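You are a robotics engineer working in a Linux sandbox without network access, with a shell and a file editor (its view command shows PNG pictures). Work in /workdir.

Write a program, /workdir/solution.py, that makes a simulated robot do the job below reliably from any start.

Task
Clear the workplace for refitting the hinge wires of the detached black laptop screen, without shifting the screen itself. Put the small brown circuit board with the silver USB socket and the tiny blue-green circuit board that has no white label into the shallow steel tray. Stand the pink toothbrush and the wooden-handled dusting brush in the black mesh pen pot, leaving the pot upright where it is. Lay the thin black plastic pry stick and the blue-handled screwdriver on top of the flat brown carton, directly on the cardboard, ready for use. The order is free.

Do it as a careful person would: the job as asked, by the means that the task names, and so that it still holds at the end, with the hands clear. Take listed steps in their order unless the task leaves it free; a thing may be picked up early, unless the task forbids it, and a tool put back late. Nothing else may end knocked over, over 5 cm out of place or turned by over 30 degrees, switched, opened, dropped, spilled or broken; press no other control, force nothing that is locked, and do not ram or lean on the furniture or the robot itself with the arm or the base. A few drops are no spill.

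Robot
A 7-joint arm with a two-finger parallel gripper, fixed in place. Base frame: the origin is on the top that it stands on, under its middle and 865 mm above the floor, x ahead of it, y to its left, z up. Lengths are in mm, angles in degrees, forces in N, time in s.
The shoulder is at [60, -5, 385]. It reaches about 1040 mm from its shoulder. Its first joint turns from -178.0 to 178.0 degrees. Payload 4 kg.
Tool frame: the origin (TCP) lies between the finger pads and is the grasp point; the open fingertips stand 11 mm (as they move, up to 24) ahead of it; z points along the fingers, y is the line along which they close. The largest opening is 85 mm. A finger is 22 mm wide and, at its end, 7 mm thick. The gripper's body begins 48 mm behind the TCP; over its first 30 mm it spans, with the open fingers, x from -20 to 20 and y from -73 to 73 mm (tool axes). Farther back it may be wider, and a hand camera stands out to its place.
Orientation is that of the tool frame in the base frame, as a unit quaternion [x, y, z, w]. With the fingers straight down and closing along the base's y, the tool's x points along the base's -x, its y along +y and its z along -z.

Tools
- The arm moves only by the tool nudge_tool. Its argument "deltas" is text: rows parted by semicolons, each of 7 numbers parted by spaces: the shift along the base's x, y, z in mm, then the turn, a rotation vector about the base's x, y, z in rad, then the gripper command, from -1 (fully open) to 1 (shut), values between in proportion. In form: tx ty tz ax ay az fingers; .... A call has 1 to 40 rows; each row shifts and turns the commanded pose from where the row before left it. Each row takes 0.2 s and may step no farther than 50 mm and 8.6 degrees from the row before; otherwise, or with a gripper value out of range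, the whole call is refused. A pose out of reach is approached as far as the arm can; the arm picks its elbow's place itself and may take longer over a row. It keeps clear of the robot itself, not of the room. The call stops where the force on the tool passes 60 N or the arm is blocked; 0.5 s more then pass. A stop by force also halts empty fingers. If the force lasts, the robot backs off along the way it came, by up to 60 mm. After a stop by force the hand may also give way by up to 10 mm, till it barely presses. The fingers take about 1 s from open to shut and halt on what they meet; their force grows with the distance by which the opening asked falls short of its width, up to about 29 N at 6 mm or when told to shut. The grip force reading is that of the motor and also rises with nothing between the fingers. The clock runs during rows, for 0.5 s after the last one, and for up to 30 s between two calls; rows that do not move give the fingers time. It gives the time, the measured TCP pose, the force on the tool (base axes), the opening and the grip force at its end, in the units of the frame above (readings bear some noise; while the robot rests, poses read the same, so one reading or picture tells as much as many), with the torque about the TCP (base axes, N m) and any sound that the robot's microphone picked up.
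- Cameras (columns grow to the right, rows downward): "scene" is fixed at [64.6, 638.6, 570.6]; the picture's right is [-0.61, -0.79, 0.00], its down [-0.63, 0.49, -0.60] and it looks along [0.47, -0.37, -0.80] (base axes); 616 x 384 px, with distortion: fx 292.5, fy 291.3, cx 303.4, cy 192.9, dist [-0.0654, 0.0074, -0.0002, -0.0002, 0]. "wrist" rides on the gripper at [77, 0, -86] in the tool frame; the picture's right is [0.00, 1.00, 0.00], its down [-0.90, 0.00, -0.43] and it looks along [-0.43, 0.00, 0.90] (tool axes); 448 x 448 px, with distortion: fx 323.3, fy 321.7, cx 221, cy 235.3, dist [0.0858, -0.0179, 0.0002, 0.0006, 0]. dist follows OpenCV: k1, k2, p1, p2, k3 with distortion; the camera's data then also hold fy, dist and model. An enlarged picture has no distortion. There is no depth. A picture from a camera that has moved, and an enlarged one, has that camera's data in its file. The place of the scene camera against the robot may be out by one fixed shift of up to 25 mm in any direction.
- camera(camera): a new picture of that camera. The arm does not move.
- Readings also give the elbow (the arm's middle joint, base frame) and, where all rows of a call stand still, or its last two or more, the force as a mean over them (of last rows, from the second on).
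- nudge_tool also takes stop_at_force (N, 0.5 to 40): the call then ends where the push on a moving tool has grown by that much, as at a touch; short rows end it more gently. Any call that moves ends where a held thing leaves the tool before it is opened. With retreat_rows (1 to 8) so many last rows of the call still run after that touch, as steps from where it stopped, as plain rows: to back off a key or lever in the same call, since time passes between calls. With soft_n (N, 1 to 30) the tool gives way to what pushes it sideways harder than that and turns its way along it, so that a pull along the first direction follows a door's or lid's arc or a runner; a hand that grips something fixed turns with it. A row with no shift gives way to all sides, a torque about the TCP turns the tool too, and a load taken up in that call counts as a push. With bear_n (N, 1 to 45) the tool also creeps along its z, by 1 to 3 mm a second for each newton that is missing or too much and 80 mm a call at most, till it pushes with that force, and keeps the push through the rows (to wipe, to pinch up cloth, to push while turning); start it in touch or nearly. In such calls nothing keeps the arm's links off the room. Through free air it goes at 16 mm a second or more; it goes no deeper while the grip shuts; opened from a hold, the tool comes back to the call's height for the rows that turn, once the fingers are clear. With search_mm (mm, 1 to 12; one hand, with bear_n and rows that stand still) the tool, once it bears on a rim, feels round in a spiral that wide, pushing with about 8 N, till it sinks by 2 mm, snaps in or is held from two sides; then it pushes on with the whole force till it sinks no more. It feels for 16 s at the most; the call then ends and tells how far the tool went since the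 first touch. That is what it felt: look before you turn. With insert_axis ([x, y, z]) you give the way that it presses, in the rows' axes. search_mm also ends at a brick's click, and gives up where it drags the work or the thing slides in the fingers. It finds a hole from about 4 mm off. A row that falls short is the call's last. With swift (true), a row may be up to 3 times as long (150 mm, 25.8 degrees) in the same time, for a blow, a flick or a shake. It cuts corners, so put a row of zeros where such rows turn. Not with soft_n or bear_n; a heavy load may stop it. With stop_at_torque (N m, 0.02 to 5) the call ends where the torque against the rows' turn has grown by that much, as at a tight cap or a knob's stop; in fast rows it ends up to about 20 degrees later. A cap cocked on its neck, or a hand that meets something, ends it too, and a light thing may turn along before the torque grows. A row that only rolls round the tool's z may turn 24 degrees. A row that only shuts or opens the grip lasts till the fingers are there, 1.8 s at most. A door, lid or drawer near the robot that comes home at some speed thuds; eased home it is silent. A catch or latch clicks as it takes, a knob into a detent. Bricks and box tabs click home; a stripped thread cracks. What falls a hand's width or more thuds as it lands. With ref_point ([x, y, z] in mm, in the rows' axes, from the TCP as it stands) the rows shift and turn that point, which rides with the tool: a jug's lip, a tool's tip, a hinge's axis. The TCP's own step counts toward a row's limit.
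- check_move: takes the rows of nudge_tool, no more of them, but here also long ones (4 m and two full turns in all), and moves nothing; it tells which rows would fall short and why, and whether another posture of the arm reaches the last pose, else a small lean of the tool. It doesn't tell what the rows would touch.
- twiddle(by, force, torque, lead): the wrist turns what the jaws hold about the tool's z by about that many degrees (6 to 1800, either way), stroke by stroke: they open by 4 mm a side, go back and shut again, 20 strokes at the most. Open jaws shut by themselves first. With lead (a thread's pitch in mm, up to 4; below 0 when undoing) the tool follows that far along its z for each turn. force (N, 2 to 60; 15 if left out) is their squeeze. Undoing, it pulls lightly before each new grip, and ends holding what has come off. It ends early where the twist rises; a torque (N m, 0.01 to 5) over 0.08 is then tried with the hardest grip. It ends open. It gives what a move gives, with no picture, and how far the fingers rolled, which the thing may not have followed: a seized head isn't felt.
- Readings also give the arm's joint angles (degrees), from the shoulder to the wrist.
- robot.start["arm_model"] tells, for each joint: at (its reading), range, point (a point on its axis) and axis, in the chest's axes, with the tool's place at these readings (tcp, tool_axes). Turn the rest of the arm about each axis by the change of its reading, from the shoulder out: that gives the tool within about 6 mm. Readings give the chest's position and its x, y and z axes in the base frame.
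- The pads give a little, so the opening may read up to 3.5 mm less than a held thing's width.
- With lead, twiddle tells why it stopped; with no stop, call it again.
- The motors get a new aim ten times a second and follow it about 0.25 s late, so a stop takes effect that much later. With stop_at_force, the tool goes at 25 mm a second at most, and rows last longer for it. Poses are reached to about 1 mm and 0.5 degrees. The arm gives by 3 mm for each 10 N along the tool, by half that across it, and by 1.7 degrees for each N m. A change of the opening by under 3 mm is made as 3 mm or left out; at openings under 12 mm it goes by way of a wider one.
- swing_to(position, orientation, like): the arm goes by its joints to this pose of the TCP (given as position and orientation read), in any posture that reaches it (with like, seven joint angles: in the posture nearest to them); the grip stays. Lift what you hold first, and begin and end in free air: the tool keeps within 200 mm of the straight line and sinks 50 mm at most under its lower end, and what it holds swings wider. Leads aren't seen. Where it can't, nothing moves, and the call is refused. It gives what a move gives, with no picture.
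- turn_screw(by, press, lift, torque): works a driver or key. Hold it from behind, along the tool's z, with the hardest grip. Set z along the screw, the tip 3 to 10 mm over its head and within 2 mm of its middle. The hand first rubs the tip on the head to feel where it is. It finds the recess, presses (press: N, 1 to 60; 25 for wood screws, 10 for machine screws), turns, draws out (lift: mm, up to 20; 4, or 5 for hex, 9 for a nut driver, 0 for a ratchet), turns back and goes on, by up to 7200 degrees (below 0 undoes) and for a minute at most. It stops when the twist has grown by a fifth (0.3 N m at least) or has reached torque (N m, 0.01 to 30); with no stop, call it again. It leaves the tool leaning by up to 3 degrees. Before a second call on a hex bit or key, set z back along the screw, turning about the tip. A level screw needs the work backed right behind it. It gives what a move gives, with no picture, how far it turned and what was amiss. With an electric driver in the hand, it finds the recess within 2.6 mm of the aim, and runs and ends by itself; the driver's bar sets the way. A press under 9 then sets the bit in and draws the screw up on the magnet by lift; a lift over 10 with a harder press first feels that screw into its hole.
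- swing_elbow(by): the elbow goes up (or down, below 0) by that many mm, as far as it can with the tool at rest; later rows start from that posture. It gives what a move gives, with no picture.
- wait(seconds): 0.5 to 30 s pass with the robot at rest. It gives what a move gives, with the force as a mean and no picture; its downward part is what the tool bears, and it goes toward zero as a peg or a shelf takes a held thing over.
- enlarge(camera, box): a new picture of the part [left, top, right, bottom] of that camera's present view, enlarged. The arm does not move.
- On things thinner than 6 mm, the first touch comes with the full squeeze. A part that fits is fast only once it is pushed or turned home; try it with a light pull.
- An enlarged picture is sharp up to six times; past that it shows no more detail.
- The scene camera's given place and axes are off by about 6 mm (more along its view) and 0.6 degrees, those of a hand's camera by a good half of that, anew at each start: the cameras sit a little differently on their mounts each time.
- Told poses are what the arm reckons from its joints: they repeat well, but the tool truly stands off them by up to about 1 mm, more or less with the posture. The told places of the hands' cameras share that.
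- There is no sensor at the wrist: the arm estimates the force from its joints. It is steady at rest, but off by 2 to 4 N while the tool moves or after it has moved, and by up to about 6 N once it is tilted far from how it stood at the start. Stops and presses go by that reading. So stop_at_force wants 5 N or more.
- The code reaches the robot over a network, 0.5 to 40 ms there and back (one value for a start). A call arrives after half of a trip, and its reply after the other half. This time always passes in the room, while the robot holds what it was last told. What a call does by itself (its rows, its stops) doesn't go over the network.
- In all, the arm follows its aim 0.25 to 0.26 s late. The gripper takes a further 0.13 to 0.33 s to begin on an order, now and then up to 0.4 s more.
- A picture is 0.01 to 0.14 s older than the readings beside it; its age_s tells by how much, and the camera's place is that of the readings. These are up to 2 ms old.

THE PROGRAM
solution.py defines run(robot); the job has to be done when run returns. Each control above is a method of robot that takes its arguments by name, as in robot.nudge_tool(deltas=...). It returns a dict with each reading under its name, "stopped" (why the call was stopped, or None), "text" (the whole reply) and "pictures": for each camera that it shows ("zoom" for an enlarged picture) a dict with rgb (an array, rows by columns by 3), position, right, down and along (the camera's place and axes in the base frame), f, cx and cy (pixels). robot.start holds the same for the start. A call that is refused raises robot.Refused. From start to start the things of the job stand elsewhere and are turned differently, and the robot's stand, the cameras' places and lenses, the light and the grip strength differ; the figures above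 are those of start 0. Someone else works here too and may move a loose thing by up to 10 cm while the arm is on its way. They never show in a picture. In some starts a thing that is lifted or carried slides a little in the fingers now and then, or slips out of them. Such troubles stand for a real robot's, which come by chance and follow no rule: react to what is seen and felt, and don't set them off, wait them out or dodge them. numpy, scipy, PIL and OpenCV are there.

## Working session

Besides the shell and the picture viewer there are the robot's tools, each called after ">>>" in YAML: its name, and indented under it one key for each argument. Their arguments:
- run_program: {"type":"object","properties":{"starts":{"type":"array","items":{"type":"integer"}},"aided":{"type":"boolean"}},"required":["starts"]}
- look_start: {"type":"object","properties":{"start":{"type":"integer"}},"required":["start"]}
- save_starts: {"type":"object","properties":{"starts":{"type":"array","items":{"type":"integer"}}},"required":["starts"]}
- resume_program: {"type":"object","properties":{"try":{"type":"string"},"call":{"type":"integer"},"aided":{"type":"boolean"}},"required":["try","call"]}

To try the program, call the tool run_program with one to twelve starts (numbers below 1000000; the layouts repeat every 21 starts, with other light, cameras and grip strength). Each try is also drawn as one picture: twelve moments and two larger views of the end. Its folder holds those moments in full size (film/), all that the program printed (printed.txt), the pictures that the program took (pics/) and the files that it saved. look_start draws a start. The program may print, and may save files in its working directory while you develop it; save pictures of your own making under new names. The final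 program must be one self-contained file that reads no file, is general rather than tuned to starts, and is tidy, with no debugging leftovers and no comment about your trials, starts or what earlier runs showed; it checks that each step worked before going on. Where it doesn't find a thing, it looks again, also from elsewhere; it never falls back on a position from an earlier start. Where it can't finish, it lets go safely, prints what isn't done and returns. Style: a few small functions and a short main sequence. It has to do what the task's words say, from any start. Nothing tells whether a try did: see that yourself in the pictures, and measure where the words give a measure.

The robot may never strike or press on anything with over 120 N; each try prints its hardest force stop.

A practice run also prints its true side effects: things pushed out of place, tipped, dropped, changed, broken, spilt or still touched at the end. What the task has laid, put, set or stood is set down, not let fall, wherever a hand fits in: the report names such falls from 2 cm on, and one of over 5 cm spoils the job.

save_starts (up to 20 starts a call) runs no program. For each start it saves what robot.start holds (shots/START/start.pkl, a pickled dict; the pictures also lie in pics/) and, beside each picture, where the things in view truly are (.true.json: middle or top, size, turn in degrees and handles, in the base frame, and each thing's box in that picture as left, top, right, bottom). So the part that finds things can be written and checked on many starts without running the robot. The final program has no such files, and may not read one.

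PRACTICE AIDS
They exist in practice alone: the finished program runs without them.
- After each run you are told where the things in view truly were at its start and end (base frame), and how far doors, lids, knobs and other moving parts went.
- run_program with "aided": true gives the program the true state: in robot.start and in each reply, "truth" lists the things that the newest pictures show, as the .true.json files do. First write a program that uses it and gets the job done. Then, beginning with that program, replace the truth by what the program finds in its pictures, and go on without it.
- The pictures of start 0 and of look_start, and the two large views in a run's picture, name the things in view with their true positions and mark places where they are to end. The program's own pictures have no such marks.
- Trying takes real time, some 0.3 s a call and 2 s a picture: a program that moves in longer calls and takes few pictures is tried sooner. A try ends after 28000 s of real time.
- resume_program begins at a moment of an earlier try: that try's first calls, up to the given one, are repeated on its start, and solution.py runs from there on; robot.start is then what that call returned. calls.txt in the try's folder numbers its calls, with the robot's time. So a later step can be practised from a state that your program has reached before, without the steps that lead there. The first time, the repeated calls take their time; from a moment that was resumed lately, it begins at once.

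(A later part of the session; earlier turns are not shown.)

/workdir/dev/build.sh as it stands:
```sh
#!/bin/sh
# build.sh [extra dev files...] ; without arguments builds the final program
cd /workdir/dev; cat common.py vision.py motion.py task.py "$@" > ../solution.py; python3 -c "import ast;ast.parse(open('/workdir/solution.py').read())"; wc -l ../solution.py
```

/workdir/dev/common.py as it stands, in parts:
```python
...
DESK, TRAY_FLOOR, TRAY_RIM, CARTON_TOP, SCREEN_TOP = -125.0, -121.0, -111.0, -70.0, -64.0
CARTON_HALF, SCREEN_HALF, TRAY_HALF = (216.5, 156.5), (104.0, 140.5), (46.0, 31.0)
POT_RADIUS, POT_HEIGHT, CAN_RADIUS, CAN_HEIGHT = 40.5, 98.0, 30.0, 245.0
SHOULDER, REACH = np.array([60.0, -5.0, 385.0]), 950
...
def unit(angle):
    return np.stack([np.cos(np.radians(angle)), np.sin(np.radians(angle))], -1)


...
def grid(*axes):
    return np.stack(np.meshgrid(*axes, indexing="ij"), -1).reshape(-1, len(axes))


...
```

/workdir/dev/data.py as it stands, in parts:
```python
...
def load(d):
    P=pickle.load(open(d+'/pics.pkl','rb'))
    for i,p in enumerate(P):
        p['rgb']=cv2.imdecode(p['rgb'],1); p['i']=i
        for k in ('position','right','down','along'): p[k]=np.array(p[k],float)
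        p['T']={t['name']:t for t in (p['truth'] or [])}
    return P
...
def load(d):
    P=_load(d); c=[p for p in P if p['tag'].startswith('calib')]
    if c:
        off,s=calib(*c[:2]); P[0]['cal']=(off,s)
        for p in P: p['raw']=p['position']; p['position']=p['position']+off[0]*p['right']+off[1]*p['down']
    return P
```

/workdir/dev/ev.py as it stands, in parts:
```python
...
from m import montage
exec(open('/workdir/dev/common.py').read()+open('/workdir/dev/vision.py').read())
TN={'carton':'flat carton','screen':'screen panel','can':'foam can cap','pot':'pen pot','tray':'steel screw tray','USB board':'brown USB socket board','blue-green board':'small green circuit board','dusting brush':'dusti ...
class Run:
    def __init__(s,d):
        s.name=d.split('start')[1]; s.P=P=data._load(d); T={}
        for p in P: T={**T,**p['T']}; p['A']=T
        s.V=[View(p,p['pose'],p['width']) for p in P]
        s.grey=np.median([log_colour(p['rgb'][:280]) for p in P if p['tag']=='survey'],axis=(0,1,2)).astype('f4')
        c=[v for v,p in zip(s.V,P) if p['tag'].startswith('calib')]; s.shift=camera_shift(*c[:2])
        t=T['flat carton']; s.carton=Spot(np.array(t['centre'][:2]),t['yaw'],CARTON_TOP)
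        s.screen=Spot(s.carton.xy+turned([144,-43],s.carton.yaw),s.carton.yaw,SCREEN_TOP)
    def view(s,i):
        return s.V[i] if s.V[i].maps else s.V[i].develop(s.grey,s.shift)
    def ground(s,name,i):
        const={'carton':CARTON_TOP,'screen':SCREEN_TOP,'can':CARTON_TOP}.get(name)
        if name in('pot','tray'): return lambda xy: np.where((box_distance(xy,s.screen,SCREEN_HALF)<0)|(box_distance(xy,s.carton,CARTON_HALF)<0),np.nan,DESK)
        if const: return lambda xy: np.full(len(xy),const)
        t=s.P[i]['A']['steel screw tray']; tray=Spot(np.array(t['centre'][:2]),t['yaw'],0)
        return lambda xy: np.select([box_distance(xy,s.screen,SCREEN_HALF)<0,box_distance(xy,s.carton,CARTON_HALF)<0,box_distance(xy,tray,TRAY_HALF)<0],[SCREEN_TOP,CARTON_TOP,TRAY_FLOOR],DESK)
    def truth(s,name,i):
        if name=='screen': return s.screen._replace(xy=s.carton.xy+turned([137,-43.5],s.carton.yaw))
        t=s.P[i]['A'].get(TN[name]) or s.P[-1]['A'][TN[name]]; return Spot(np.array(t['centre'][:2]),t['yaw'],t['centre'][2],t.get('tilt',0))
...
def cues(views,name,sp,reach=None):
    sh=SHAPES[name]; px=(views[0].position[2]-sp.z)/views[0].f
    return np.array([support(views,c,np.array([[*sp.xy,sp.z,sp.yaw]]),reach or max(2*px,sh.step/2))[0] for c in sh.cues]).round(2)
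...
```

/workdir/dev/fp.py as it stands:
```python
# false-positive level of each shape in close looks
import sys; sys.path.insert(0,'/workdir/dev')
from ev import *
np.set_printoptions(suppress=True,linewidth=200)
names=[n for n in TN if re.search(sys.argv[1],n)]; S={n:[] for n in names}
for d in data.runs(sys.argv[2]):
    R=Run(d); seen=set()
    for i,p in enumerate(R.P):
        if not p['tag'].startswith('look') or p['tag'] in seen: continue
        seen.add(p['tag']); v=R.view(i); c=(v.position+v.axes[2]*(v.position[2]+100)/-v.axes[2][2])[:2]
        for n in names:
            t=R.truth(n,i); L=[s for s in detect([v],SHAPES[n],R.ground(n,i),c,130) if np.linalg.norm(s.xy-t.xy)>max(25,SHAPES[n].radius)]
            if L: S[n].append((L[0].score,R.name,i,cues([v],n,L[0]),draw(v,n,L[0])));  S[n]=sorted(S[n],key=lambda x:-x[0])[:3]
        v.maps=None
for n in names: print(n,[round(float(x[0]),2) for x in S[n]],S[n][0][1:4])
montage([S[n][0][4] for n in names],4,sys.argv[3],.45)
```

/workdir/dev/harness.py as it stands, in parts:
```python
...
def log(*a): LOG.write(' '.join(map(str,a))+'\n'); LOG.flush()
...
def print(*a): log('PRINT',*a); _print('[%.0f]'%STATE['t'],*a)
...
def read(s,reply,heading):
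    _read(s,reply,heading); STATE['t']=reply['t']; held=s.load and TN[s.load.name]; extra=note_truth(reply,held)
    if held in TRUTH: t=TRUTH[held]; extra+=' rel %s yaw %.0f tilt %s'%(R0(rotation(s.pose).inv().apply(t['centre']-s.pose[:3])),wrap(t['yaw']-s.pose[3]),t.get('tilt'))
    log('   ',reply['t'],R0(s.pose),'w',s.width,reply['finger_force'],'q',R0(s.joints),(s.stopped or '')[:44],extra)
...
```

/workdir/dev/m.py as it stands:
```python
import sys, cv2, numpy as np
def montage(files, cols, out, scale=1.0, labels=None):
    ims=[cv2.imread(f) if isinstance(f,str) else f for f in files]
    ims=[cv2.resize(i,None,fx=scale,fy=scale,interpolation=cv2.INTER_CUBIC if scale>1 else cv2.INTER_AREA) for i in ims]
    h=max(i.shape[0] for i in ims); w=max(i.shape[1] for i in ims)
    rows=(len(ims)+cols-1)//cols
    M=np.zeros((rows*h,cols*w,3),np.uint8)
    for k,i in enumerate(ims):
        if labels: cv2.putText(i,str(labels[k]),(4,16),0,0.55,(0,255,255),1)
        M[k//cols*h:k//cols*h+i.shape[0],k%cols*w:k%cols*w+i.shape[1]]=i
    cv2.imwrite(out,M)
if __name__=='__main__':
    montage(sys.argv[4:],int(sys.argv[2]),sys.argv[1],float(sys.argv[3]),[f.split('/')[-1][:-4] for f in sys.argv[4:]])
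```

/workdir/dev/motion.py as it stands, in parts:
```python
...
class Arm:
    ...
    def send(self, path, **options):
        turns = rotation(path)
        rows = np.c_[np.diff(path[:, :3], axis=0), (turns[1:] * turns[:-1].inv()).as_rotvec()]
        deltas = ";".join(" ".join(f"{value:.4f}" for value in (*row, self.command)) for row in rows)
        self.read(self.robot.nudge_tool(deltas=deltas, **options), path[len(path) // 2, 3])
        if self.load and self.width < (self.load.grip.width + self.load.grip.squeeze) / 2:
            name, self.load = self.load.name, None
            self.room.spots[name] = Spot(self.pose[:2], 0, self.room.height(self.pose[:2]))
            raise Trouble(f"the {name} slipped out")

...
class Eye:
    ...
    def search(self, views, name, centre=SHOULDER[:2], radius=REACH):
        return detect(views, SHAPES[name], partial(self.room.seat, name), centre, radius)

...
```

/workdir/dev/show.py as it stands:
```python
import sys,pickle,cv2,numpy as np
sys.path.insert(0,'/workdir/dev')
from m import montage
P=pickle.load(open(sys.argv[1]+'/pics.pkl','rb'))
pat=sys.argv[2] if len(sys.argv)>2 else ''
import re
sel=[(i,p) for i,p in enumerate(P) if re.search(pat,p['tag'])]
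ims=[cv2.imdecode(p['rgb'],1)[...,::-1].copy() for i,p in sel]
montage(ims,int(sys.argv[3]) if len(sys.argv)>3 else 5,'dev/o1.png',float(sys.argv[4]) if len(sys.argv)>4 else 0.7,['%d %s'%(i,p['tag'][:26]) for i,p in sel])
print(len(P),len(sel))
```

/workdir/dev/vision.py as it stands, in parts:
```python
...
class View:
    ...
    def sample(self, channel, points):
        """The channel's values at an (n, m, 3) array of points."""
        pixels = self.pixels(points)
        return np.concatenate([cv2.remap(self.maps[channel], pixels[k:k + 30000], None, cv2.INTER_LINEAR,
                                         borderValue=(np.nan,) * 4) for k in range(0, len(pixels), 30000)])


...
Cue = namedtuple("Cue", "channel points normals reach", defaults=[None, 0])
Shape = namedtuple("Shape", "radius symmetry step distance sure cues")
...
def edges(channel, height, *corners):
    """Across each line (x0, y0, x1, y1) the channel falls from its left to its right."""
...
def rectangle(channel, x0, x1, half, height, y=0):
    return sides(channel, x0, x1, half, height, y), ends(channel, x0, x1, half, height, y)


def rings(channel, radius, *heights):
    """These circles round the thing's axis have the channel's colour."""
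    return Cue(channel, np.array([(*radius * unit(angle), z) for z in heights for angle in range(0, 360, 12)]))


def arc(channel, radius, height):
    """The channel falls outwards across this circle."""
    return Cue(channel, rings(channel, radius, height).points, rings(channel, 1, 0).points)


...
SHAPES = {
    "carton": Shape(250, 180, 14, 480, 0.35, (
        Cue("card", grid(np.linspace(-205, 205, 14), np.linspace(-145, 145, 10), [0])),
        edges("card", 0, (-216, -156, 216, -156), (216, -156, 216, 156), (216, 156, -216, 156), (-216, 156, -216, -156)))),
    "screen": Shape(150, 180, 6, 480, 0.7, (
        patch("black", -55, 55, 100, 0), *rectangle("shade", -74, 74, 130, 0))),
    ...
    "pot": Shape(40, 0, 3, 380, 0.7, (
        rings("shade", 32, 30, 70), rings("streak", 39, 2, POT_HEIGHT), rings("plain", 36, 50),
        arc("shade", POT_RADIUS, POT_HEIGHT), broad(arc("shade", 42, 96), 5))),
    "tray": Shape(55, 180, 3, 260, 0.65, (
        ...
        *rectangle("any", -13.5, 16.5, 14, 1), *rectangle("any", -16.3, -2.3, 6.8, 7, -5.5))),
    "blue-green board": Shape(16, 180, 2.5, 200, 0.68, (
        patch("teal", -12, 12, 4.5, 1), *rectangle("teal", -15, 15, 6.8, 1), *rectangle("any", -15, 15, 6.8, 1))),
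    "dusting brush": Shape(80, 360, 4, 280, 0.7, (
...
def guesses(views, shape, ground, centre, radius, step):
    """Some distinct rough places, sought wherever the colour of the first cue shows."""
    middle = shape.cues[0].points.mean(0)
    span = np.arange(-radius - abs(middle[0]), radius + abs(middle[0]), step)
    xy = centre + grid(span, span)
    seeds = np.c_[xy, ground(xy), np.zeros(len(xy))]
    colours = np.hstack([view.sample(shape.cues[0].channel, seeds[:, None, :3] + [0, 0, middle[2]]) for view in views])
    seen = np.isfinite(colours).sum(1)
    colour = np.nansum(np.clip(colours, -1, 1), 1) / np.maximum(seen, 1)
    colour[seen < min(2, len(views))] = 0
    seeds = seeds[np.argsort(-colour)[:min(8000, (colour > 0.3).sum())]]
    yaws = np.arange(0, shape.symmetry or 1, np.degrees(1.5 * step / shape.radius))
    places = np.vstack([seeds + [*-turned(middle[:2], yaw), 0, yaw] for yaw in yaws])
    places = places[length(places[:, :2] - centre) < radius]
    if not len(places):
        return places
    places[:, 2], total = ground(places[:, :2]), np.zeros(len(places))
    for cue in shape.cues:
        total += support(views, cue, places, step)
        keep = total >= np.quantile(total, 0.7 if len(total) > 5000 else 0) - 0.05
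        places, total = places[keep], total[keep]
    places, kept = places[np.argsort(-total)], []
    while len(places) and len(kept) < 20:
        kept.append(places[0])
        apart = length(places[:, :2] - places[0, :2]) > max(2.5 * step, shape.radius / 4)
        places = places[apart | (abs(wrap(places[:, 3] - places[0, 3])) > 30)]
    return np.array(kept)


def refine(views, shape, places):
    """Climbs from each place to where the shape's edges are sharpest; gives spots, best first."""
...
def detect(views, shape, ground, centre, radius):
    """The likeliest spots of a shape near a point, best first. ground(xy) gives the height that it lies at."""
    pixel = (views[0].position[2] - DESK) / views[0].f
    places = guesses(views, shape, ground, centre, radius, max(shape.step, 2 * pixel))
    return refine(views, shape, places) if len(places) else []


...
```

```bash
cd /workdir; python3 - <<'E'
s=open('dev/vision.py').read()
s=s.replace('''    seeds = seeds[np.argsort(-colour)[:min(8000, (colour > 0.3).sum())]]
    yaws = np.arange(0, shape.symmetry or 1, np.degrees(1.5 * step / shape.radius))
''','''    yaws = np.arange(0, shape.symmetry or 1, np.degrees(1.5 * step / shape.radius))
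    seeds = seeds[np.argsort(-colour)[:min(360000 // len(yaws), (colour > 0.3).sum())]]
''')
s=s.replace('''def rings(''','''def outline(channel, x, y, height):
    return edges(channel, height, (-x, -y, x, -y), (x, -y, x, y), (x, y, -x, y), (-x, y, -x, -y))


def rings(''')
s=s.replace('''        Cue("card", grid(np.linspace(-205, 205, 14), np.linspace(-145, 145, 10), [0])),
        edges("card", 0, (-216, -156, 216, -156), (216, -156, 216, 156), (216, 156, -216, 156), (-216, 156, -216, -156)))),''','''        Cue("card", grid(np.linspace(-205, 205, 14), np.linspace(-145, 145, 10), [0])), outline("card", *CARTON_HALF, 0))),''')
s=s.replace('''*rectangle("teal", -15, 15, 6.8, 1)''','''outline("teal", 15, 6.8, 1)''')
open('dev/vision.py','w').write(s)
E
timeout 500 python3 dev/ev.py s 'pot|green' '01[24]_start*' | tail -2 & timeout 500 python3 dev/ev.py c 'green' | tail -4; python3 dev/fp.py green '014_start2[2-6]' dev/o1.png;  wait; dev/build.sh harness.py
```

```text
blue-green board look     n 17 err mean [-0.4 -0.2  0.1] sd [0.6 0.5 0.7] score min 0.87 med 0.93 wrong max 0.55 cues 
blue-green board hover    n 17 err mean [-0.2 -0.2  0.1] sd [0.7 0.4 0.7] score min 0.82 med 0.89 wrong max 0.00 cues 
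blue-green board low      n 17 err mean [-0.1 -0.2 -0. ] sd [0.7 0.4 0.7] score min 0.58 med 0.82 wrong max 0.00 cues 
time/detect 0.13
blue-green board [0.66, 0.65, 0.63] ('26', 54, array([0.57, 0.61, 0.62, 0.99]))
pot              err mean [-2.  -1.5  0. ] sd [2.5 4.6 0. ] true min 0.00 med 0.63  false max 0.60 med 0.57  time 1.0
blue-green board err mean [-0.3 -0.2  1.4] sd [2.2 2.1 2.1] true min 0.00 med 0.66  false max 0.69 med 0.65  time 1.0
917 ../solution.py
```

>>> run_program:
  starts: [33,34]
  aided: true

```text
start 33: the program ran to its end; ended at 347 s after 203 calls; force stops 0; side effects: none; picture: runs/017_start33/film.png
truly, at the start (base frame, mm): brown USB socket board middle [673.0, 292.0, -61.0], turned 133.0 degrees; screw tray top [209.0, 548.0, -121.0], turned -169.0 degrees; small green circuit board middle [358.0, 382.0, -69.0], turned 130.0 degrees; steel screw tray middle [209.0, 548.0, -118.0], turned -169.0 degrees; pink toothbrush middle [430.0, 323.0, -63.0], turned 89.0 degrees; pen pot middle [313.0, 797.0, -75.0], turned 0.0 degrees; dusting brush middle [477.0, 262.0, -64.0], turned 82.0 degrees; plastic pry stick middle [429.0, 625.0, -123.0], turned 91.0 degrees; flat carton middle [508.0, 348.0, -98.0], turned 0.0 degrees; small cross screwdriver middle [396.0, 622.0, -119.0], turned 94.0 degrees; foam can cap middle [307.0, 276.0, 157.0], turned 84.0 degrees; foam cleaner can middle [307.0, 276.0, 40.0], turned 84.0 degrees; rubber bumper middle [378.0, 328.0, -69.0], turned -13.0 degrees; steel bracket middle [307.0, 360.0, -69.0], turned 65.0 degrees
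truly, at the end (base frame, mm): brown USB socket board middle [230.0, 553.0, -118.0], turned -79.0 degrees; screw tray top [209.0, 548.0, -121.0], turned -169.0 degrees; small green circuit board middle [191.0, 545.0, -119.0], turned 101.0 degrees; steel screw tray middle [209.0, 548.0, -118.0], turned -169.0 degrees; pink toothbrush middle [293.0, 816.0, -35.0], turned 80.0 degrees; pen pot middle [313.0, 797.0, -75.0], turned 0.0 degrees; dusting brush middle [315.0, 819.0, -36.0], turned 86.0 degrees; plastic pry stick middle [455.0, 456.0, -68.0], turned 1.0 degrees; flat carton middle [509.0, 349.0, -98.0], turned 0.0 degrees; small cross screwdriver middle [429.0, 371.0, -65.0], turned -30.0 degrees; small star screwdriver middle [367.0, 627.0, -119.0], turned 88.0 degrees; wireless card middle [220.0, 710.0, -124.0], turned 6.0 degrees; spare memory module middle [270.0, 720.0, -124.0], turned 0.0 degrees; spare solid state drive middle [320.0, 730.0, -124.0], turned 3.0 degrees; foam cleaner can middle [307.0, 276.0, 40.0], turned 84.0 degrees; straight tweezers middle [475.0, 602.0, -124.0], turned 86.0 degrees
truly, parts that move: curved tweezers leg turns from 0 (shut) to 3 (open) degrees: -0 at the start, -0 to -0 on the way, -0 at the end; near hinge arm turns from 0 (shut) to 120 (open) degrees: 0 at the start, 0 to 0 on the way, 0 at the end; near hinge inner screw turns from 0 (shut) to 720 (open) degrees: 0 at the start, 0 to 0 on the way, 0 at the end; near hinge outer screw turns from 0 (shut) to 720 (open) degrees: 0 at the start, 0 to 0 on the way, 0 at the end; straight tweezers leg turns from 0 (shut) to 3 (open) degrees: -0 at the start, -0 to -0 on the way, -0 at the end
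[200] dusting brush: the dusting brush slipped out
[347] All done.

start 34: the program ran to its end; ended at 319 s after 203 calls; force stops 0; side effects: none; picture: runs/017_start34/film.png
truly, at the start (base frame, mm): brown USB socket board middle [704.0, -166.0, -61.0], turned -125.0 degrees; screw tray top [605.0, 270.0, -121.0], turned -27.0 degrees; small green circuit board middle [621.0, 120.0, -69.0], turned -68.0 degrees; steel screw tray middle [605.0, 270.0, -118.0], turned -27.0 degrees; pink toothbrush middle [567.0, -40.0, -63.0], turned 44.0 degrees; pen pot middle [820.0, 378.0, -75.0], turned -45.0 degrees; dusting brush middle [557.0, -116.0, -64.0], turned 37.0 degrees; plastic pry stick middle [780.0, 174.0, -123.0], turned 46.0 degrees; flat carton middle [641.0, -78.0, -98.0], turned -45.0 degrees; small cross screwdriver middle [755.0, 196.0, -119.0], turned 49.0 degrees; foam can cap middle [447.0, 13.0, 157.0], turned 39.0 degrees; foam cleaner can middle [447.0, 13.0, 40.0], turned 39.0 degrees; steel bracket middle [507.0, 73.0, -69.0], turned 20.0 degrees; rubber bumper middle [534.0, 0.0, -69.0], turned -58.0 degrees; curved tweezers middle [664.0, -31.0, -69.0], turned -75.0 degrees; curved tweezers leg middle [663.0, -31.0, -66.0], turned to -0.0 degrees (shut 0.0, open 3.0)
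truly, at the end (base frame, mm): brown USB socket board middle [623.0, 267.0, -118.0], turned -56.0 degrees; screw tray top [606.0, 271.0, -121.0], turned -27.0 degrees; small green circuit board middle [584.0, 281.0, -119.0], turned -117.0 degrees; steel screw tray middle [606.0, 271.0, -118.0], turned -27.0 degrees; pink toothbrush middle [826.0, 406.0, -35.0], turned 28.0 degrees; pen pot middle [820.0, 378.0, -75.0], turned -45.0 degrees; dusting brush middle [840.0, 387.0, -36.0], turned 28.0 degrees; flat carton middle [641.0, -78.0, -98.0], turned -45.0 degrees; small star screwdriver middle [738.0, 220.0, -119.0], turned 43.0 degrees; wireless card middle [693.0, 382.0, -124.0], turned -39.0 degrees; spare memory module middle [735.0, 354.0, -124.0], turned -45.0 degrees; steel bracket middle [506.0, 73.0, -69.0], turned 20.0 degrees; spare solid state drive middle [778.0, 326.0, -124.0], turned -42.0 degrees; straight tweezers middle [797.0, 126.0, -124.0], turned 41.0 degrees; straight tweezers leg middle [794.0, 123.0, -121.0], turned to -0.0 degrees (shut 0.0, open 3.0); foam cleaner can middle [447.0, 13.0, 40.0], turned 39.0 degrees
truly, parts that move: curved tweezers leg turns from 0 (shut) to 3 (open) degrees: -0 at the start, -0 to -0 on the way, -0 at the end; straight tweezers leg turns from 0 (shut) to 3 (open) degrees: -0 at the start, -0 to -0 on the way, -0 at the end
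[319] All done.
```

```bash
cd /workdir; grep -v '^    ' runs/017_start33/log.txt | cut -c1-130 | grep -v "^track\|^pick\|^lay\|^see_to" | head -120; grep MOVED runs/017*/log.txt | cut -c1-260
```

```text
survey  
search  carton n7 pic6 0.46@[509, 347] 0.45@[510, 347] 0.43@[337, 347]
search  screen n7 pic6 0.89@[645, 303] 0.89@[645, 303] 0.53@[627, 315]
search  can n7 pic6 0.61@[306, 275] 0.60@[306, 276] 0.60@[306, 276]
calibrate  [-0.1 -1.1  0. ]
search  carton n7 pic8 0.46@[510, 347] 0.46@[509, 348] 0.44@[338, 347]
search  screen n7 pic8 0.88@[646, 303] 0.88@[646, 303] 0.58@[645, 316]
search  can n7 pic8 0.60@[307, 276] 0.60@[307, 276] 0.60@[307, 276]
search  can n1 pic9 0.73@[304, 276] 0.73@[304, 276] 0.73@[304, 276]
find can 0.73 err [-0.3  2.5] 0.0
search  pot n7 pic9 0.69@[310, 794] 0.56@[886, 228] 0.55@[208, -295]
search  pot n1 pic10 0.80@[312, 797] 0.80@[312, 797] 0.80@[312, 797]
find pot 0.80 err [-1.3  0.3] 0.0
search  tray n7 pic10 0.75@[209, 545] 0.75@[210, 546] 0.75@[209, 545]
search  tray n1 pic11 0.82@[209, 548] 0.82@[209, 548] 0.82@[209, 548]
find tray 0.82 err [-0.1  0.3] -0.0
search  USB board n7 pic11 0.95@[673, 290] 0.95@[673, 290] 0.73@[454, 339]
search  USB board n1 pic12 0.91@[673, 291] 0.90@[673, 291] 0.90@[673, 291]
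find USB board 0.91 err [-1.1  0.9] 0.3
plan_grip USB board (-9.3, -5.5, 180.0, 30.0, 0.0, 13.5, 0.0, 12.0, 0.0)
still_there USB board True err [-0.9  1.2] -1.4
still_there USB board True err [-1.3  1.4] -2.0
feel True 10.0 above end
feel True 10.9 above end
search  tray n1 pic15 0.79@[209, 548] 0.78@[209, 548] 0.56@[206, 548]
find tray 0.79 err [-0.3 -0.1] -0.2
search  USB board n1 pic16 0.85@[231, 552] 0.85@[231, 552] 0.85@[231, 552]
find USB board 0.85 err [0.7 0.8] 0.2
is_done USB board True
search  tray n1 pic17 0.78@[209, 548] 0.77@[209, 548] 0.53@[206, 547]
find tray 0.78 err [0.2 0.2] 0.2
search  blue-green board n7 pic17 0.69@[359, 381] 0.64@[224, 709] 0.62@[350, -320]
search  blue-green board n1 pic18 0.93@[359, 382] 0.93@[359, 382] 0.93@[359, 382]
find blue-green board 0.93 err [-0.5 -0.4] 0.0
plan_grip blue-green board (0.0, 0.0, 90.0, 40.0, 27.0, 29.0, 0.0, -12.0, 0.0)
still_there blue-green board True err [-0.7 -0.5] 0.0
still_there blue-green board True err [-0.5 -0.8] 1.2
feel True 8.8 above end
feel True 10.5 above end
search  tray n1 pic21 0.81@[208, 548] 0.77@[209, 548] 0.54@[207, 551]
find tray 0.81 err [ 1.5 -0. ] -0.2
search  blue-green board n1 pic22 0.95@[192, 544] 0.95@[192, 544] 0.95@[192, 544]
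find blue-green board 0.95 err [-0.8 -0.8] -0.2
is_done blue-green board True
still_there pot True err [-1.3  0.5] 0.0
search  dusting brush n7 pic24 0.90@[476, 261] 0.58@[502, 272] 0.57@[525, 233]
search  dusting brush n1 pic25 0.53@[354, 250] 0.50@[356, 272] 0.50@[500, 270]
search  dusting brush n1 pic26 0.94@[475, 261] 0.44@[455, 262] 0.42@[389, 209]
find dusting brush 0.94 err [-0.9  0.7] 0.2
plan_grip dusting brush (48.0, 0.0, 0.0, 66.0, 0.0, 46.5, 0.0, -6.0, 0.0)
still_there dusting brush True err [2.1 0.1] 0.2
still_there dusting brush True err [1.7 0.1] 0.2
feel True 8.4 above end
feel True 38.5 above end
PRINT dusting brush: the dusting brush slipped out
free_hand  
still_there pot True err [-1.   0.8] 0.0
is_done dusting brush True
still_there pot True err [-1.   0.3] 0.0
search  toothbrush n7 pic32 0.77@[430, 322] 0.76@[430, 320] 0.40@[430, 340]
search  toothbrush n1 pic33 0.88@[430, 321] 0.69@[430, 319] 0.41@[431, 340]
find toothbrush 0.88 err [-1.5  0.2] -0.3
plan_grip toothbrush (36.0, 0.0, 0.0, 30.0, 0.0, 12.5, 0.0, 0.0, 0.0)
still_there toothbrush True err [-0.  -0.4] -0.3
still_there toothbrush True err [0.6 0.1] -0.3
feel True 8.9 above end
feel False -0.5 above end
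feel False 4.2 above end
still_there pot True err [-1.   0.6] 0.0
is_done toothbrush True
search  pry stick n7 pic38 0.90@[427, 620] 0.64@[427, 644] 0.61@[182, -304]
search  pry stick n1 pic39 0.96@[427, 620] 0.76@[378, 508] 0.75@[373, 508]
find pry stick 0.96 err [-5.   1.7] 0.1
plan_grip pry stick (0.0, 0.0, 0.0, 20.0, 0.0, 6.0, 0.0, 6.0, 0.0)
still_there pry stick True err [-2.2  1.6] -0.2
still_there pry stick True err [-3.2  1.9] 0.1
feel True 9.2 above end
feel True 9.9 above end
search  pry stick n1 pic42 0.96@[452, 454] 0.96@[452, 454] 0.95@[460, 455]
find pry stick 0.96 err [-2.9 -1.5] 0.1
is_done pry stick True
search  screwdriver n7 pic43 0.74@[395, 620] 0.74@[395, 620] 0.52@[399, 583]
search  screwdriver n1 pic44 0.93@[396, 621] 0.54@[399, 583] 0.47@[395, 633]
find screwdriver 0.93 err [-0.6 -0.4] 0.0
plan_grip screwdriver (-18.0, 0.0, 0.0, 25.0, 0.0, 10.5, 0.0, 6.0, 0.0)
still_there screwdriver True err [ 0.4 -0.3] -0.5
still_there screwdriver True err [ 0.2 -0.3] -0.5
feel True 9.5 above end
feel True 9.9 above end
search  screwdriver n1 pic47 0.90@[429, 371] 0.90@[429, 371] 0.90@[429, 371]
find screwdriver 0.90 err [ 0.2 -0.4] 0.5
is_done screwdriver True
search  screwdriver n1 pic48 0.89@[429, 371] 0.89@[429, 371] 0.89@[429, 371]
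find screwdriver 0.89 err [-0.2 -0.3] 0.3
is_done screwdriver True
search  pry stick n1 pic49 0.96@[451, 455] 0.96@[453, 455] 0.96@[452, 455]
find pry stick 0.96 err [-3.9 -1.2] 0.2
is_done pry stick True
still_there pot True err [-0.8  0.9] 0.0
is_done toothbrush True
still_there pot True err [-0.8  0.9] 0.0
is_done dusting brush True
search  tray n1 pic54 0.81@[209, 548] 0.79@[208, 547] 0.77@[209, 548]
find tray 0.81 err [-0.1  0.1] 0.1
search  blue-green board n1 pic55 0.95@[192, 544] 0.94@[192, 544] 0.94@[192, 544]
find blue-green board 0.95 err [-0.9 -0.5] -0.4
is_done blue-green board True
search  tray n1 pic56 0.79@[207, 547] 0.78@[209, 548] 0.48@[207, 547]
find tray 0.79 err [1.7 0.5] -0.2
search  USB board n1 pic57 0.85@[231, 553] 0.85@[231, 553] 0.85@[231, 553]
find USB board 0.85 err [0.  0.5] -0.1
is_done USB board True
PRINT All done.
cpu 81.63155743899999
runs/017_start33/log.txt:    241.9 [292, 804, 1, 72, 78, 0] w 30.0 0.1 q [80, 94, 9, 65, -7, -56, -6]   MOVED pink toothbrush [295.0, 813.0, -34.0]->[293.0, 816.0, -35.0] yaw 74.0->80.0 tilt 74
runs/017_start34/log.txt:    185.7 [842, 391, 23, 27, 74, 0] w 66.3 0.0 q [25, 90, -3, 60, 1, -44, 3]   MOVED dusting brush [845.0, 390.0, -25.0]->[841.0, 387.0, -36.0] yaw 27.0->27.0 tilt 55
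runs/017_start34/log.txt:    224.8 [811, 397, 1, 27, 78, 0] w 29.4 0.1 q [28, 94, 0, 62, -1, -54, 1]   MOVED pink toothbrush [821.0, 401.0, -34.0]->[826.0, 406.0, -35.0] yaw 24.0->28.0 tilt 73
```

View /workdir/runs/017_start33/film.png

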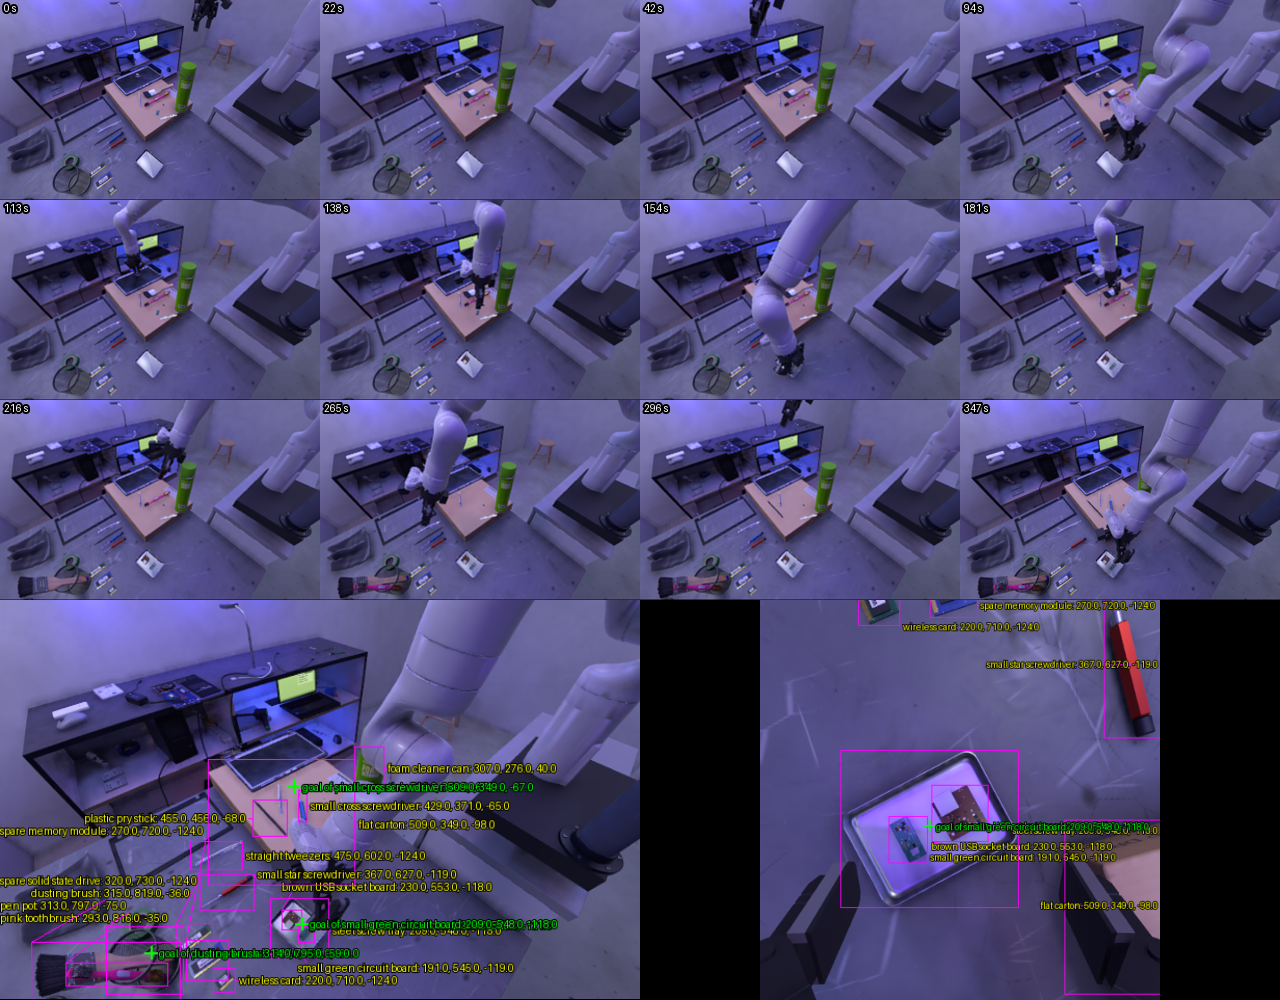

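```bash
cd /workdir; grep -B7 -A5 "feel True 38" runs/017_start33/log.txt | cut -c1-210; grep -B6 -A1 "MOVED dusting" runs/017_start34/log.txt | cut -c1-210;  python3 dev/show.py runs/017_start33 'dusting|check' 4 .8
```

```text
    186.7 [483, 314, -36, 82, -6, 0] w 46.3 34.9 q [27, 71, -21, 81, 38, 41, 15]   rel [-50, 1, 22] yaw -0 tilt 1
    187.6 [483, 312, -11, 82, -6, 0] w 46.3 35.2 q [27, 68, -22, 82, 38, 42, 16]   rel [-50, 1, 23] yaw -0 tilt 1
pick dusting brush 
    189.3 [483, 313, -11, 82, -6, 0] w 46.3 34.5 q [36, 65, -5, 83, 14, 37, 32]   rel [-50, 0, 22] yaw -0 tilt 1
    193.1 [312, 798, 146, 72, 35, 0] w 46.3 34.7 q [72, 66, -2, 53, 4, 25, -2]   rel [-50, 1, 26] yaw -0 tilt 45
    195.4 [312, 798, 146, 73, 74, 0] w 46.3 35.0 q [73, 72, 1, 82, 0, -48, -1]   rel [-50, 1, 26] yaw 1 tilt 83
    198.8 [314, 807, 75, 73, 69, 0] w 30.5 1.5 q [73, 79, 1, 74, 0, -42, -2] stopped in row 16: the held thing left the t  rel [-100, -3, 51] yaw 9 tilt 55
feel True 38.5 above end
    200.5 [312, 798, 145, 73, 74, 0] w 0.0 28.6 q [73, 72, 0, 82, 0, -48, -1]   rel [-168, -4, 71] yaw 10 tilt 55
PRINT dusting brush: the dusting brush slipped out
    201.6 [311, 798, 145, 73, 74, 0] w 12.0 0.0 q [73, 72, 0, 82, 0, -48, -1]  
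    203.1 [293, 738, 184, 73, 74, 0] w 12.0 0.1 q [72, 64, 0, 98, 0, -56, 0]  
free_hand  
    174.4 [820, 380, 142, 27, 35, 0] w 46.5 36.6 q [27, 68, 2, 49, -3, 27, 2]   rel [-45, 1, 15] yaw 0 tilt 33
    177.2 [821, 378, 141, 27, 86, 0] w 46.5 37.8 q [24, 81, -4, 76, 2, -62, 2]   rel [-46, 2, 15] yaw -5 tilt 83
    182.5 [842, 390, 32, 27, 74, 0] w 46.5 37.6 q [25, 89, -3, 61, 2, -44, 2]   rel [-46, 1, 15] yaw -1 tilt 72
feel False -0.2 above end
    184.4 [843, 391, 24, 27, 74, 0] w 46.5 36.6 q [25, 91, -3, 60, 1, -44, 3] stopped in row 5: the force on the tool chan  rel [-46, 2, 15] yaw 0 tilt 71
feel True 5.9 above end
    185.7 [842, 391, 23, 27, 74, 0] w 66.3 0.0 q [25, 90, -3, 60, 1, -44, 3]   MOVED dusting brush [845.0, 390.0, -25.0]->[841.0, 387.0, -36.0] yaw 27.0->27.0 tilt 55
    187.2 [786, 362, 62, 27, 74, 0] w 66.3 0.0 q [25, 82, -3, 80, 1, -56, 3]  
58 9
```

View /workdir/dev/o1.png

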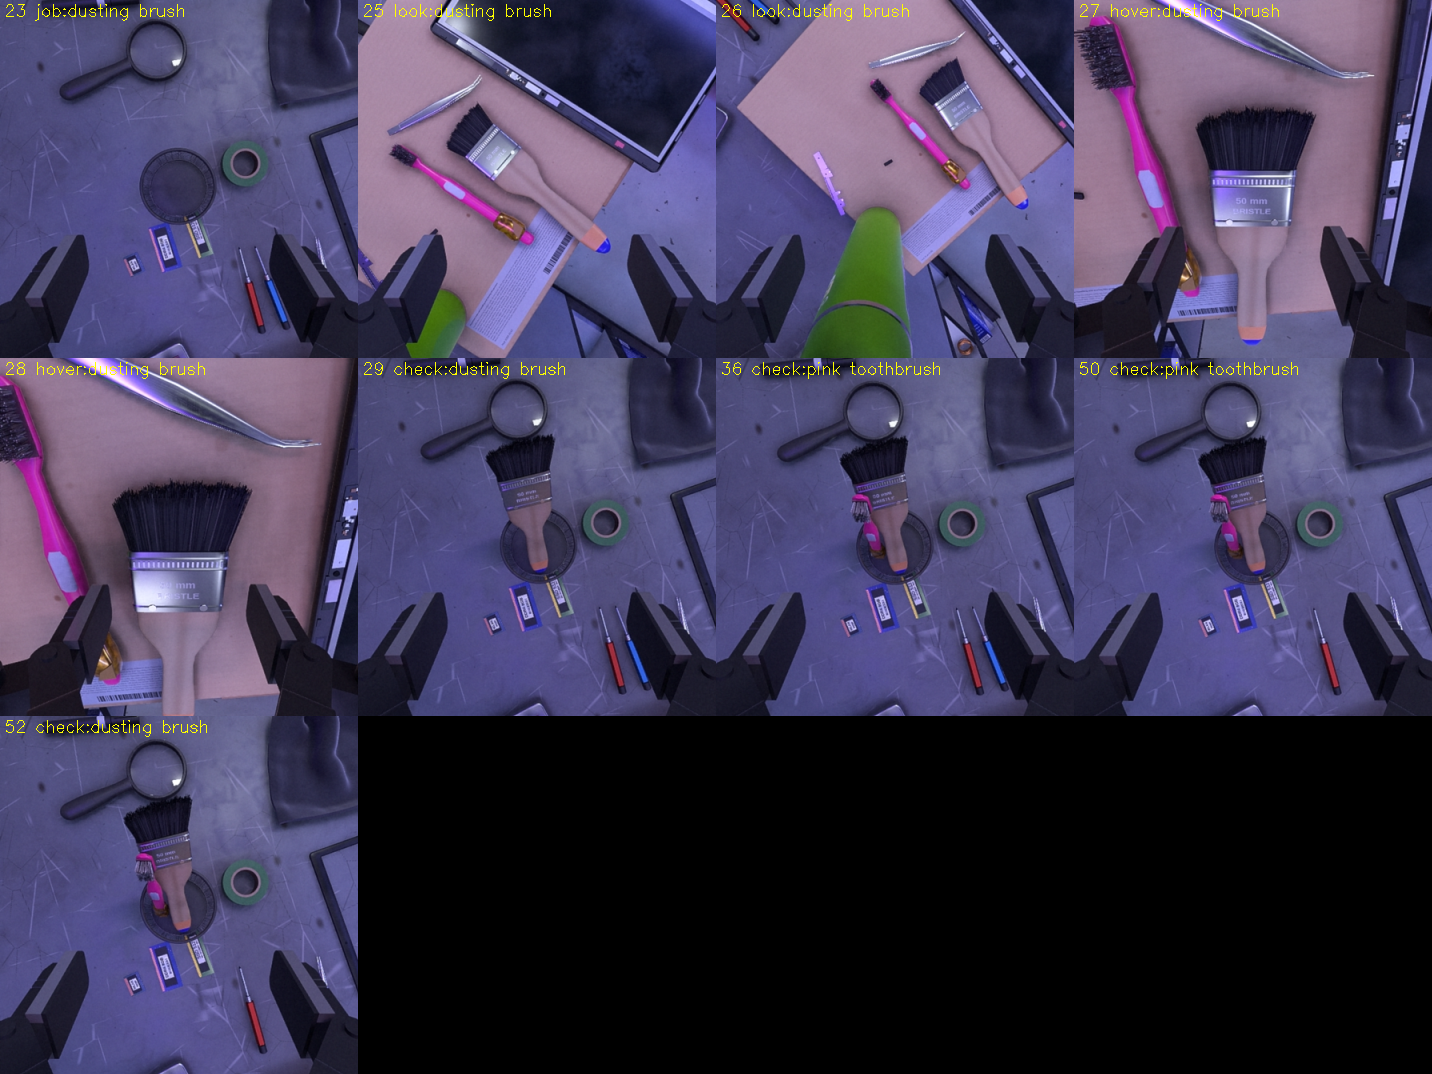

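```bash
cd /workdir; python3 - <<'E'
s=open('dev/vision.py').read()
s=s.replace('''    seeds = np.c_[xy, ground(xy), np.zeros(len(xy))]
''','''    levels = [ground(xy + middle[0] * unit(angle)) for angle in range(0, 360, 90)]  # that part may overhang
    seeds = np.c_[xy, np.min(levels, 0), np.zeros(len(xy))]
    seeds = np.r_[seeds, np.c_[xy, np.max(levels, 0), np.zeros(len(xy))][np.ptp(levels, 0) > 0]]
''')
s=s.replace('''        Cue("card", grid(np.linspace(-205, 205, 14), np.linspace(-145, 145, 10), [0])), outline("card", *CARTON_HALF, 0))),''','''        Cue("card", grid(np.linspace(-205, 205, 14), np.linspace(-145, 145, 10), [0])),
        *(edges("card", 0, line) for line in outline(*CARTON_HALF)))),''')
s=s.replace('''def outline(channel, x, y, height):
    return edges(channel, height, (-x, -y, x, -y), (x, -y, x, y), (x, y, -x, y), (-x, y, -x, -y))''','''def outline(x, y):
    return (-x, -y, x, -y), (x, -y, x, y), (x, y, -x, y), (-x, y, -x, -y)''')
s=s.replace('outline("teal", 15, 6.8, 1)','edges("teal", 1, *outline(15, 6.8))').replace("Shape(16, 180, 2.5, 200, 0.68","Shape(16, 180, 2.5, 200, 0.74")
open('dev/vision.py','w').write(s)
s=open('dev/motion.py').read()
s=s.replace('''        if self.load and self.width < (self.load.grip.width + self.load.grip.squeeze) / 2:
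            name, self.load = self.load.name, None
''','''        name, grip, _ = self.load or (None,) * 3
        if grip and self.width < grip.width - min(5, (grip.width - grip.squeeze) / 2):
            self.load = None
''')
open('dev/motion.py','w').write(s)
E
cat > dev/a.py <<'E'
import sys; sys.path.insert(0,'/workdir/dev')
from ev import *
np.set_printoptions(suppress=True,linewidth=200)
for d in ['runs/014_start25','runs/014_start28','runs/014_start22']:
    R=Run(d); I=[i for i,p in enumerate(R.P) if p['tag']=='survey'][:5]; V=[R.view(i) for i in I]
    name='pot'; t=R.truth(name,I[-1]); g=R.ground(name,I[-1]); t=t._replace(z=DESK); sh=SHAPES[name]; r=refine(V,sh,np.array([[*t.xy,t.z,t.yaw]]))[0]
    print(R.name,cues(V,name,t),r.xy-t.xy,r.score,[v.sample('shade',np.array([[[*t.xy,-75]]]))[0,0].round(2) for v in V],[(round(s.score,2),(s.xy-t.xy).round()) for s in detect(V,sh,g,SHOULDER[:2],950)[:5]])
R=Run('runs/017_start33'); t=R.truth('dusting brush',25); print(detect([R.view(25)],SHAPES['dusting brush'],R.ground('dusting brush',25),t.xy,130)[0],t)
E
sed -i "s/c=\[v for v,p in zip(s.V,P) if p\['tag'\].startswith('calib')\]/c=[v for v,p in zip(s.V,P) if p['tag'].startswith('calib')][-2:]/" dev/ev.py
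python3 dev/a.py & python3 dev/ev.py s 'carton' '01[24]_start*'; wait
```

```text
25 [0.85 0.55 0.95 0.21 0.43] [-5.51543289  6.151829  ] 0.507293927485212 [np.float32(nan), np.float32(-0.14), np.float32(0.93), np.float32(3.13), np.float32(nan)] [(np.float64(0.6), array([-571., -220.])), (np.float64(0.6), array([-571., -220.])), (np.float64(0.59), array([  34., -759.])), (np.float64(0.57), array([  43., -749.])), (np.float64(0.57), array([  25., -765.]))]
28 [0.73 0.53 0.97 0.05 0.17] [8.37921536 4.13657467] 0.6140024766647327 [np.float32(nan), np.float32(nan), np.float32(1.65), np.float32(-1.06), np.float32(nan)] [(np.float64(0.58), array([  51., -793.])), (np.float64(0.58), array([  60., -784.])), (np.float64(0.56), array([  46., -798.])), (np.float64(0.56), array([  79., -781.])), (np.float64(0.55), array([  80., -781.]))]
22 [0.93 0.67 0.96 0.32 0.4 ] [-1.95 -2.55] 0.6538406821554021 [np.float32(0.59), np.float32(3.26), np.float32(nan), np.float32(nan), np.float32(nan)] [(np.float64(0.66), array([-2., -3.])), (np.float64(0.55), array([   11., -1064.])), (np.float64(0.54), array([ 608., -588.])), (np.float64(0.52), array([-17., -34.])), (np.float64(0.52), array([-25., -33.]))]
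Spot(xy=array([475.73823329, 260.25962947]), yaw=np.float64(82.04648580614231), z=np.float64(-70.0), score=np.float64(0.9635557582927128)) Spot(xy=array([476., 262.]), yaw=82.0, z=-64.0, score=1)
carton           err mean [0.3 0.9 0.1] sd [2.6 1.9 0.3] true min 0.34 med 0.40  false max 0.23 med 0.17  time 1.5
```

```bash
cd /workdir; python3 - <<'E'
s=open('dev/vision.py').read()
s=s.replace('''        rings("shade", 32, 30, 70), rings("streak", 39, 2, POT_HEIGHT), rings("plain", 36, 50),
        arc(''','''        rings("shade", 28, 2), rings("shade", 32, 30, 70), rings("streak", 39, 2, POT_HEIGHT), rings("plain", 36, 50),
        arc(''').replace("480, 0.35","480, 0.27")
open('dev/vision.py','w').write(s)
E
sed -i 's/I=\[i for i,p in enumerate(R.P) if p\[.tag.\]==.survey.\]\[:5\]; V=\[R.view(i) for i in I\]/I=[i for i,p in enumerate(R.P) if p["tag"]=="survey" and i<7]; V=[R.view(i) for i in I]/' dev/ev.py
python3 dev/ev.py s 'pot' '01[247]_start*' & python3 dev/ev.py cv pot '01[24]_start*' | tail -3; wait; dev/build.sh harness.py
cat > dev/sum.py <<'E'
# one-screen summary of dev runs: python3 dev/sum.py GLOB
import sys,glob,re
for d in sorted(glob.glob('/workdir/runs/'+sys.argv[1])):
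    L=open(d+'/log.txt').read().splitlines(); print('==',d.split('/')[-1],L[-1][:8]); low=[]
    for i,l in enumerate(L):
        if l.startswith(('PRINT','!')) and 'All done' not in l and not l.startswith(('! pick','! lay')): print('  ',i,l[:150])
        elif re.match(r'(still_there|is_done).* False',l): print('  ',i,l[:100],'|',L[i-1][:60])
        elif 'MOVED' in l and not re.search(r'MOVED (pink|dusting).*tilt [5-8]\d',l): print('  ',i,l.split()[0],l[l.index('MOVED'):][:170])
        elif l.startswith('survey') and i>12: print('  ',i,'resurvey')
        elif l.startswith('search') and ' n1 ' in l and not L[i+1].startswith('find'): print('  ',i,'miss',l[:110])
        elif l.startswith('find') and 'err' in l:
            e=[float(x) for x in re.findall(r'-?\d+\.\d*',l[l.index('err'):])]
            if max(abs(e[0])/2,abs(e[1]))>4 or abs(e[2])>4: print('  ',i,l)
E
```

```text
  BAD 25 50 pot look [-0.4  0.6  0. ] 0.54 [0.43 0.56 0.48 0.75 0.7  0.62]
pot              look     n 47 err mean [-0.7  0.8  0. ] sd [1.1 1.  0. ] score min 0.54 med 0.67 wrong max 0.61 cues [0.64 0.75 0.62 0.83 0.75 0.69]
time/detect 0.12
  BAD 22 pot true 0.68 [0.91 0.93 0.8  0.96 0.44 0.67] false 0.60 [0.78 0.84 0.59 0.86 0.44 0.52] [-285. -640.]
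  BAD 25 pot true 0.53 [0.81 0.83 0.57 0.97 0.25 0.49] false 0.62 [0.85 0.85 0.4  0.89 0.62 0.69] [-445. -111.]
  BAD 28 pot true 0.00  false 0.56 [0.68 0.81 0.63 0.91 0.39 0.39] [412. -48.]
  BAD 29 pot true 0.61 [0.89 0.87 0.65 0.97 0.39 0.51] false 0.58 [0.84 0.76 0.66 0.92 0.4  0.38] [365. -23.]
  BAD 30 pot true 0.62 [0.69 0.74 0.74 0.96 0.43 0.66] false 0.59 [0.7  0.69 0.66 0.9  0.45 0.48] [399. -65.]
  BAD 32 pot true 0.60 [0.79 0.83 0.74 0.98 0.33 0.62] false 0.53 [0.69 0.79 0.55 0.87 0.4  0.35] [395. -16.]
pot              err mean [-2.  -0.1  0. ] sd [2.5 2.5 0. ] true min 0.00 med 0.66  false max 0.62 med 0.56  time 1.0
921 ../solution.py
```

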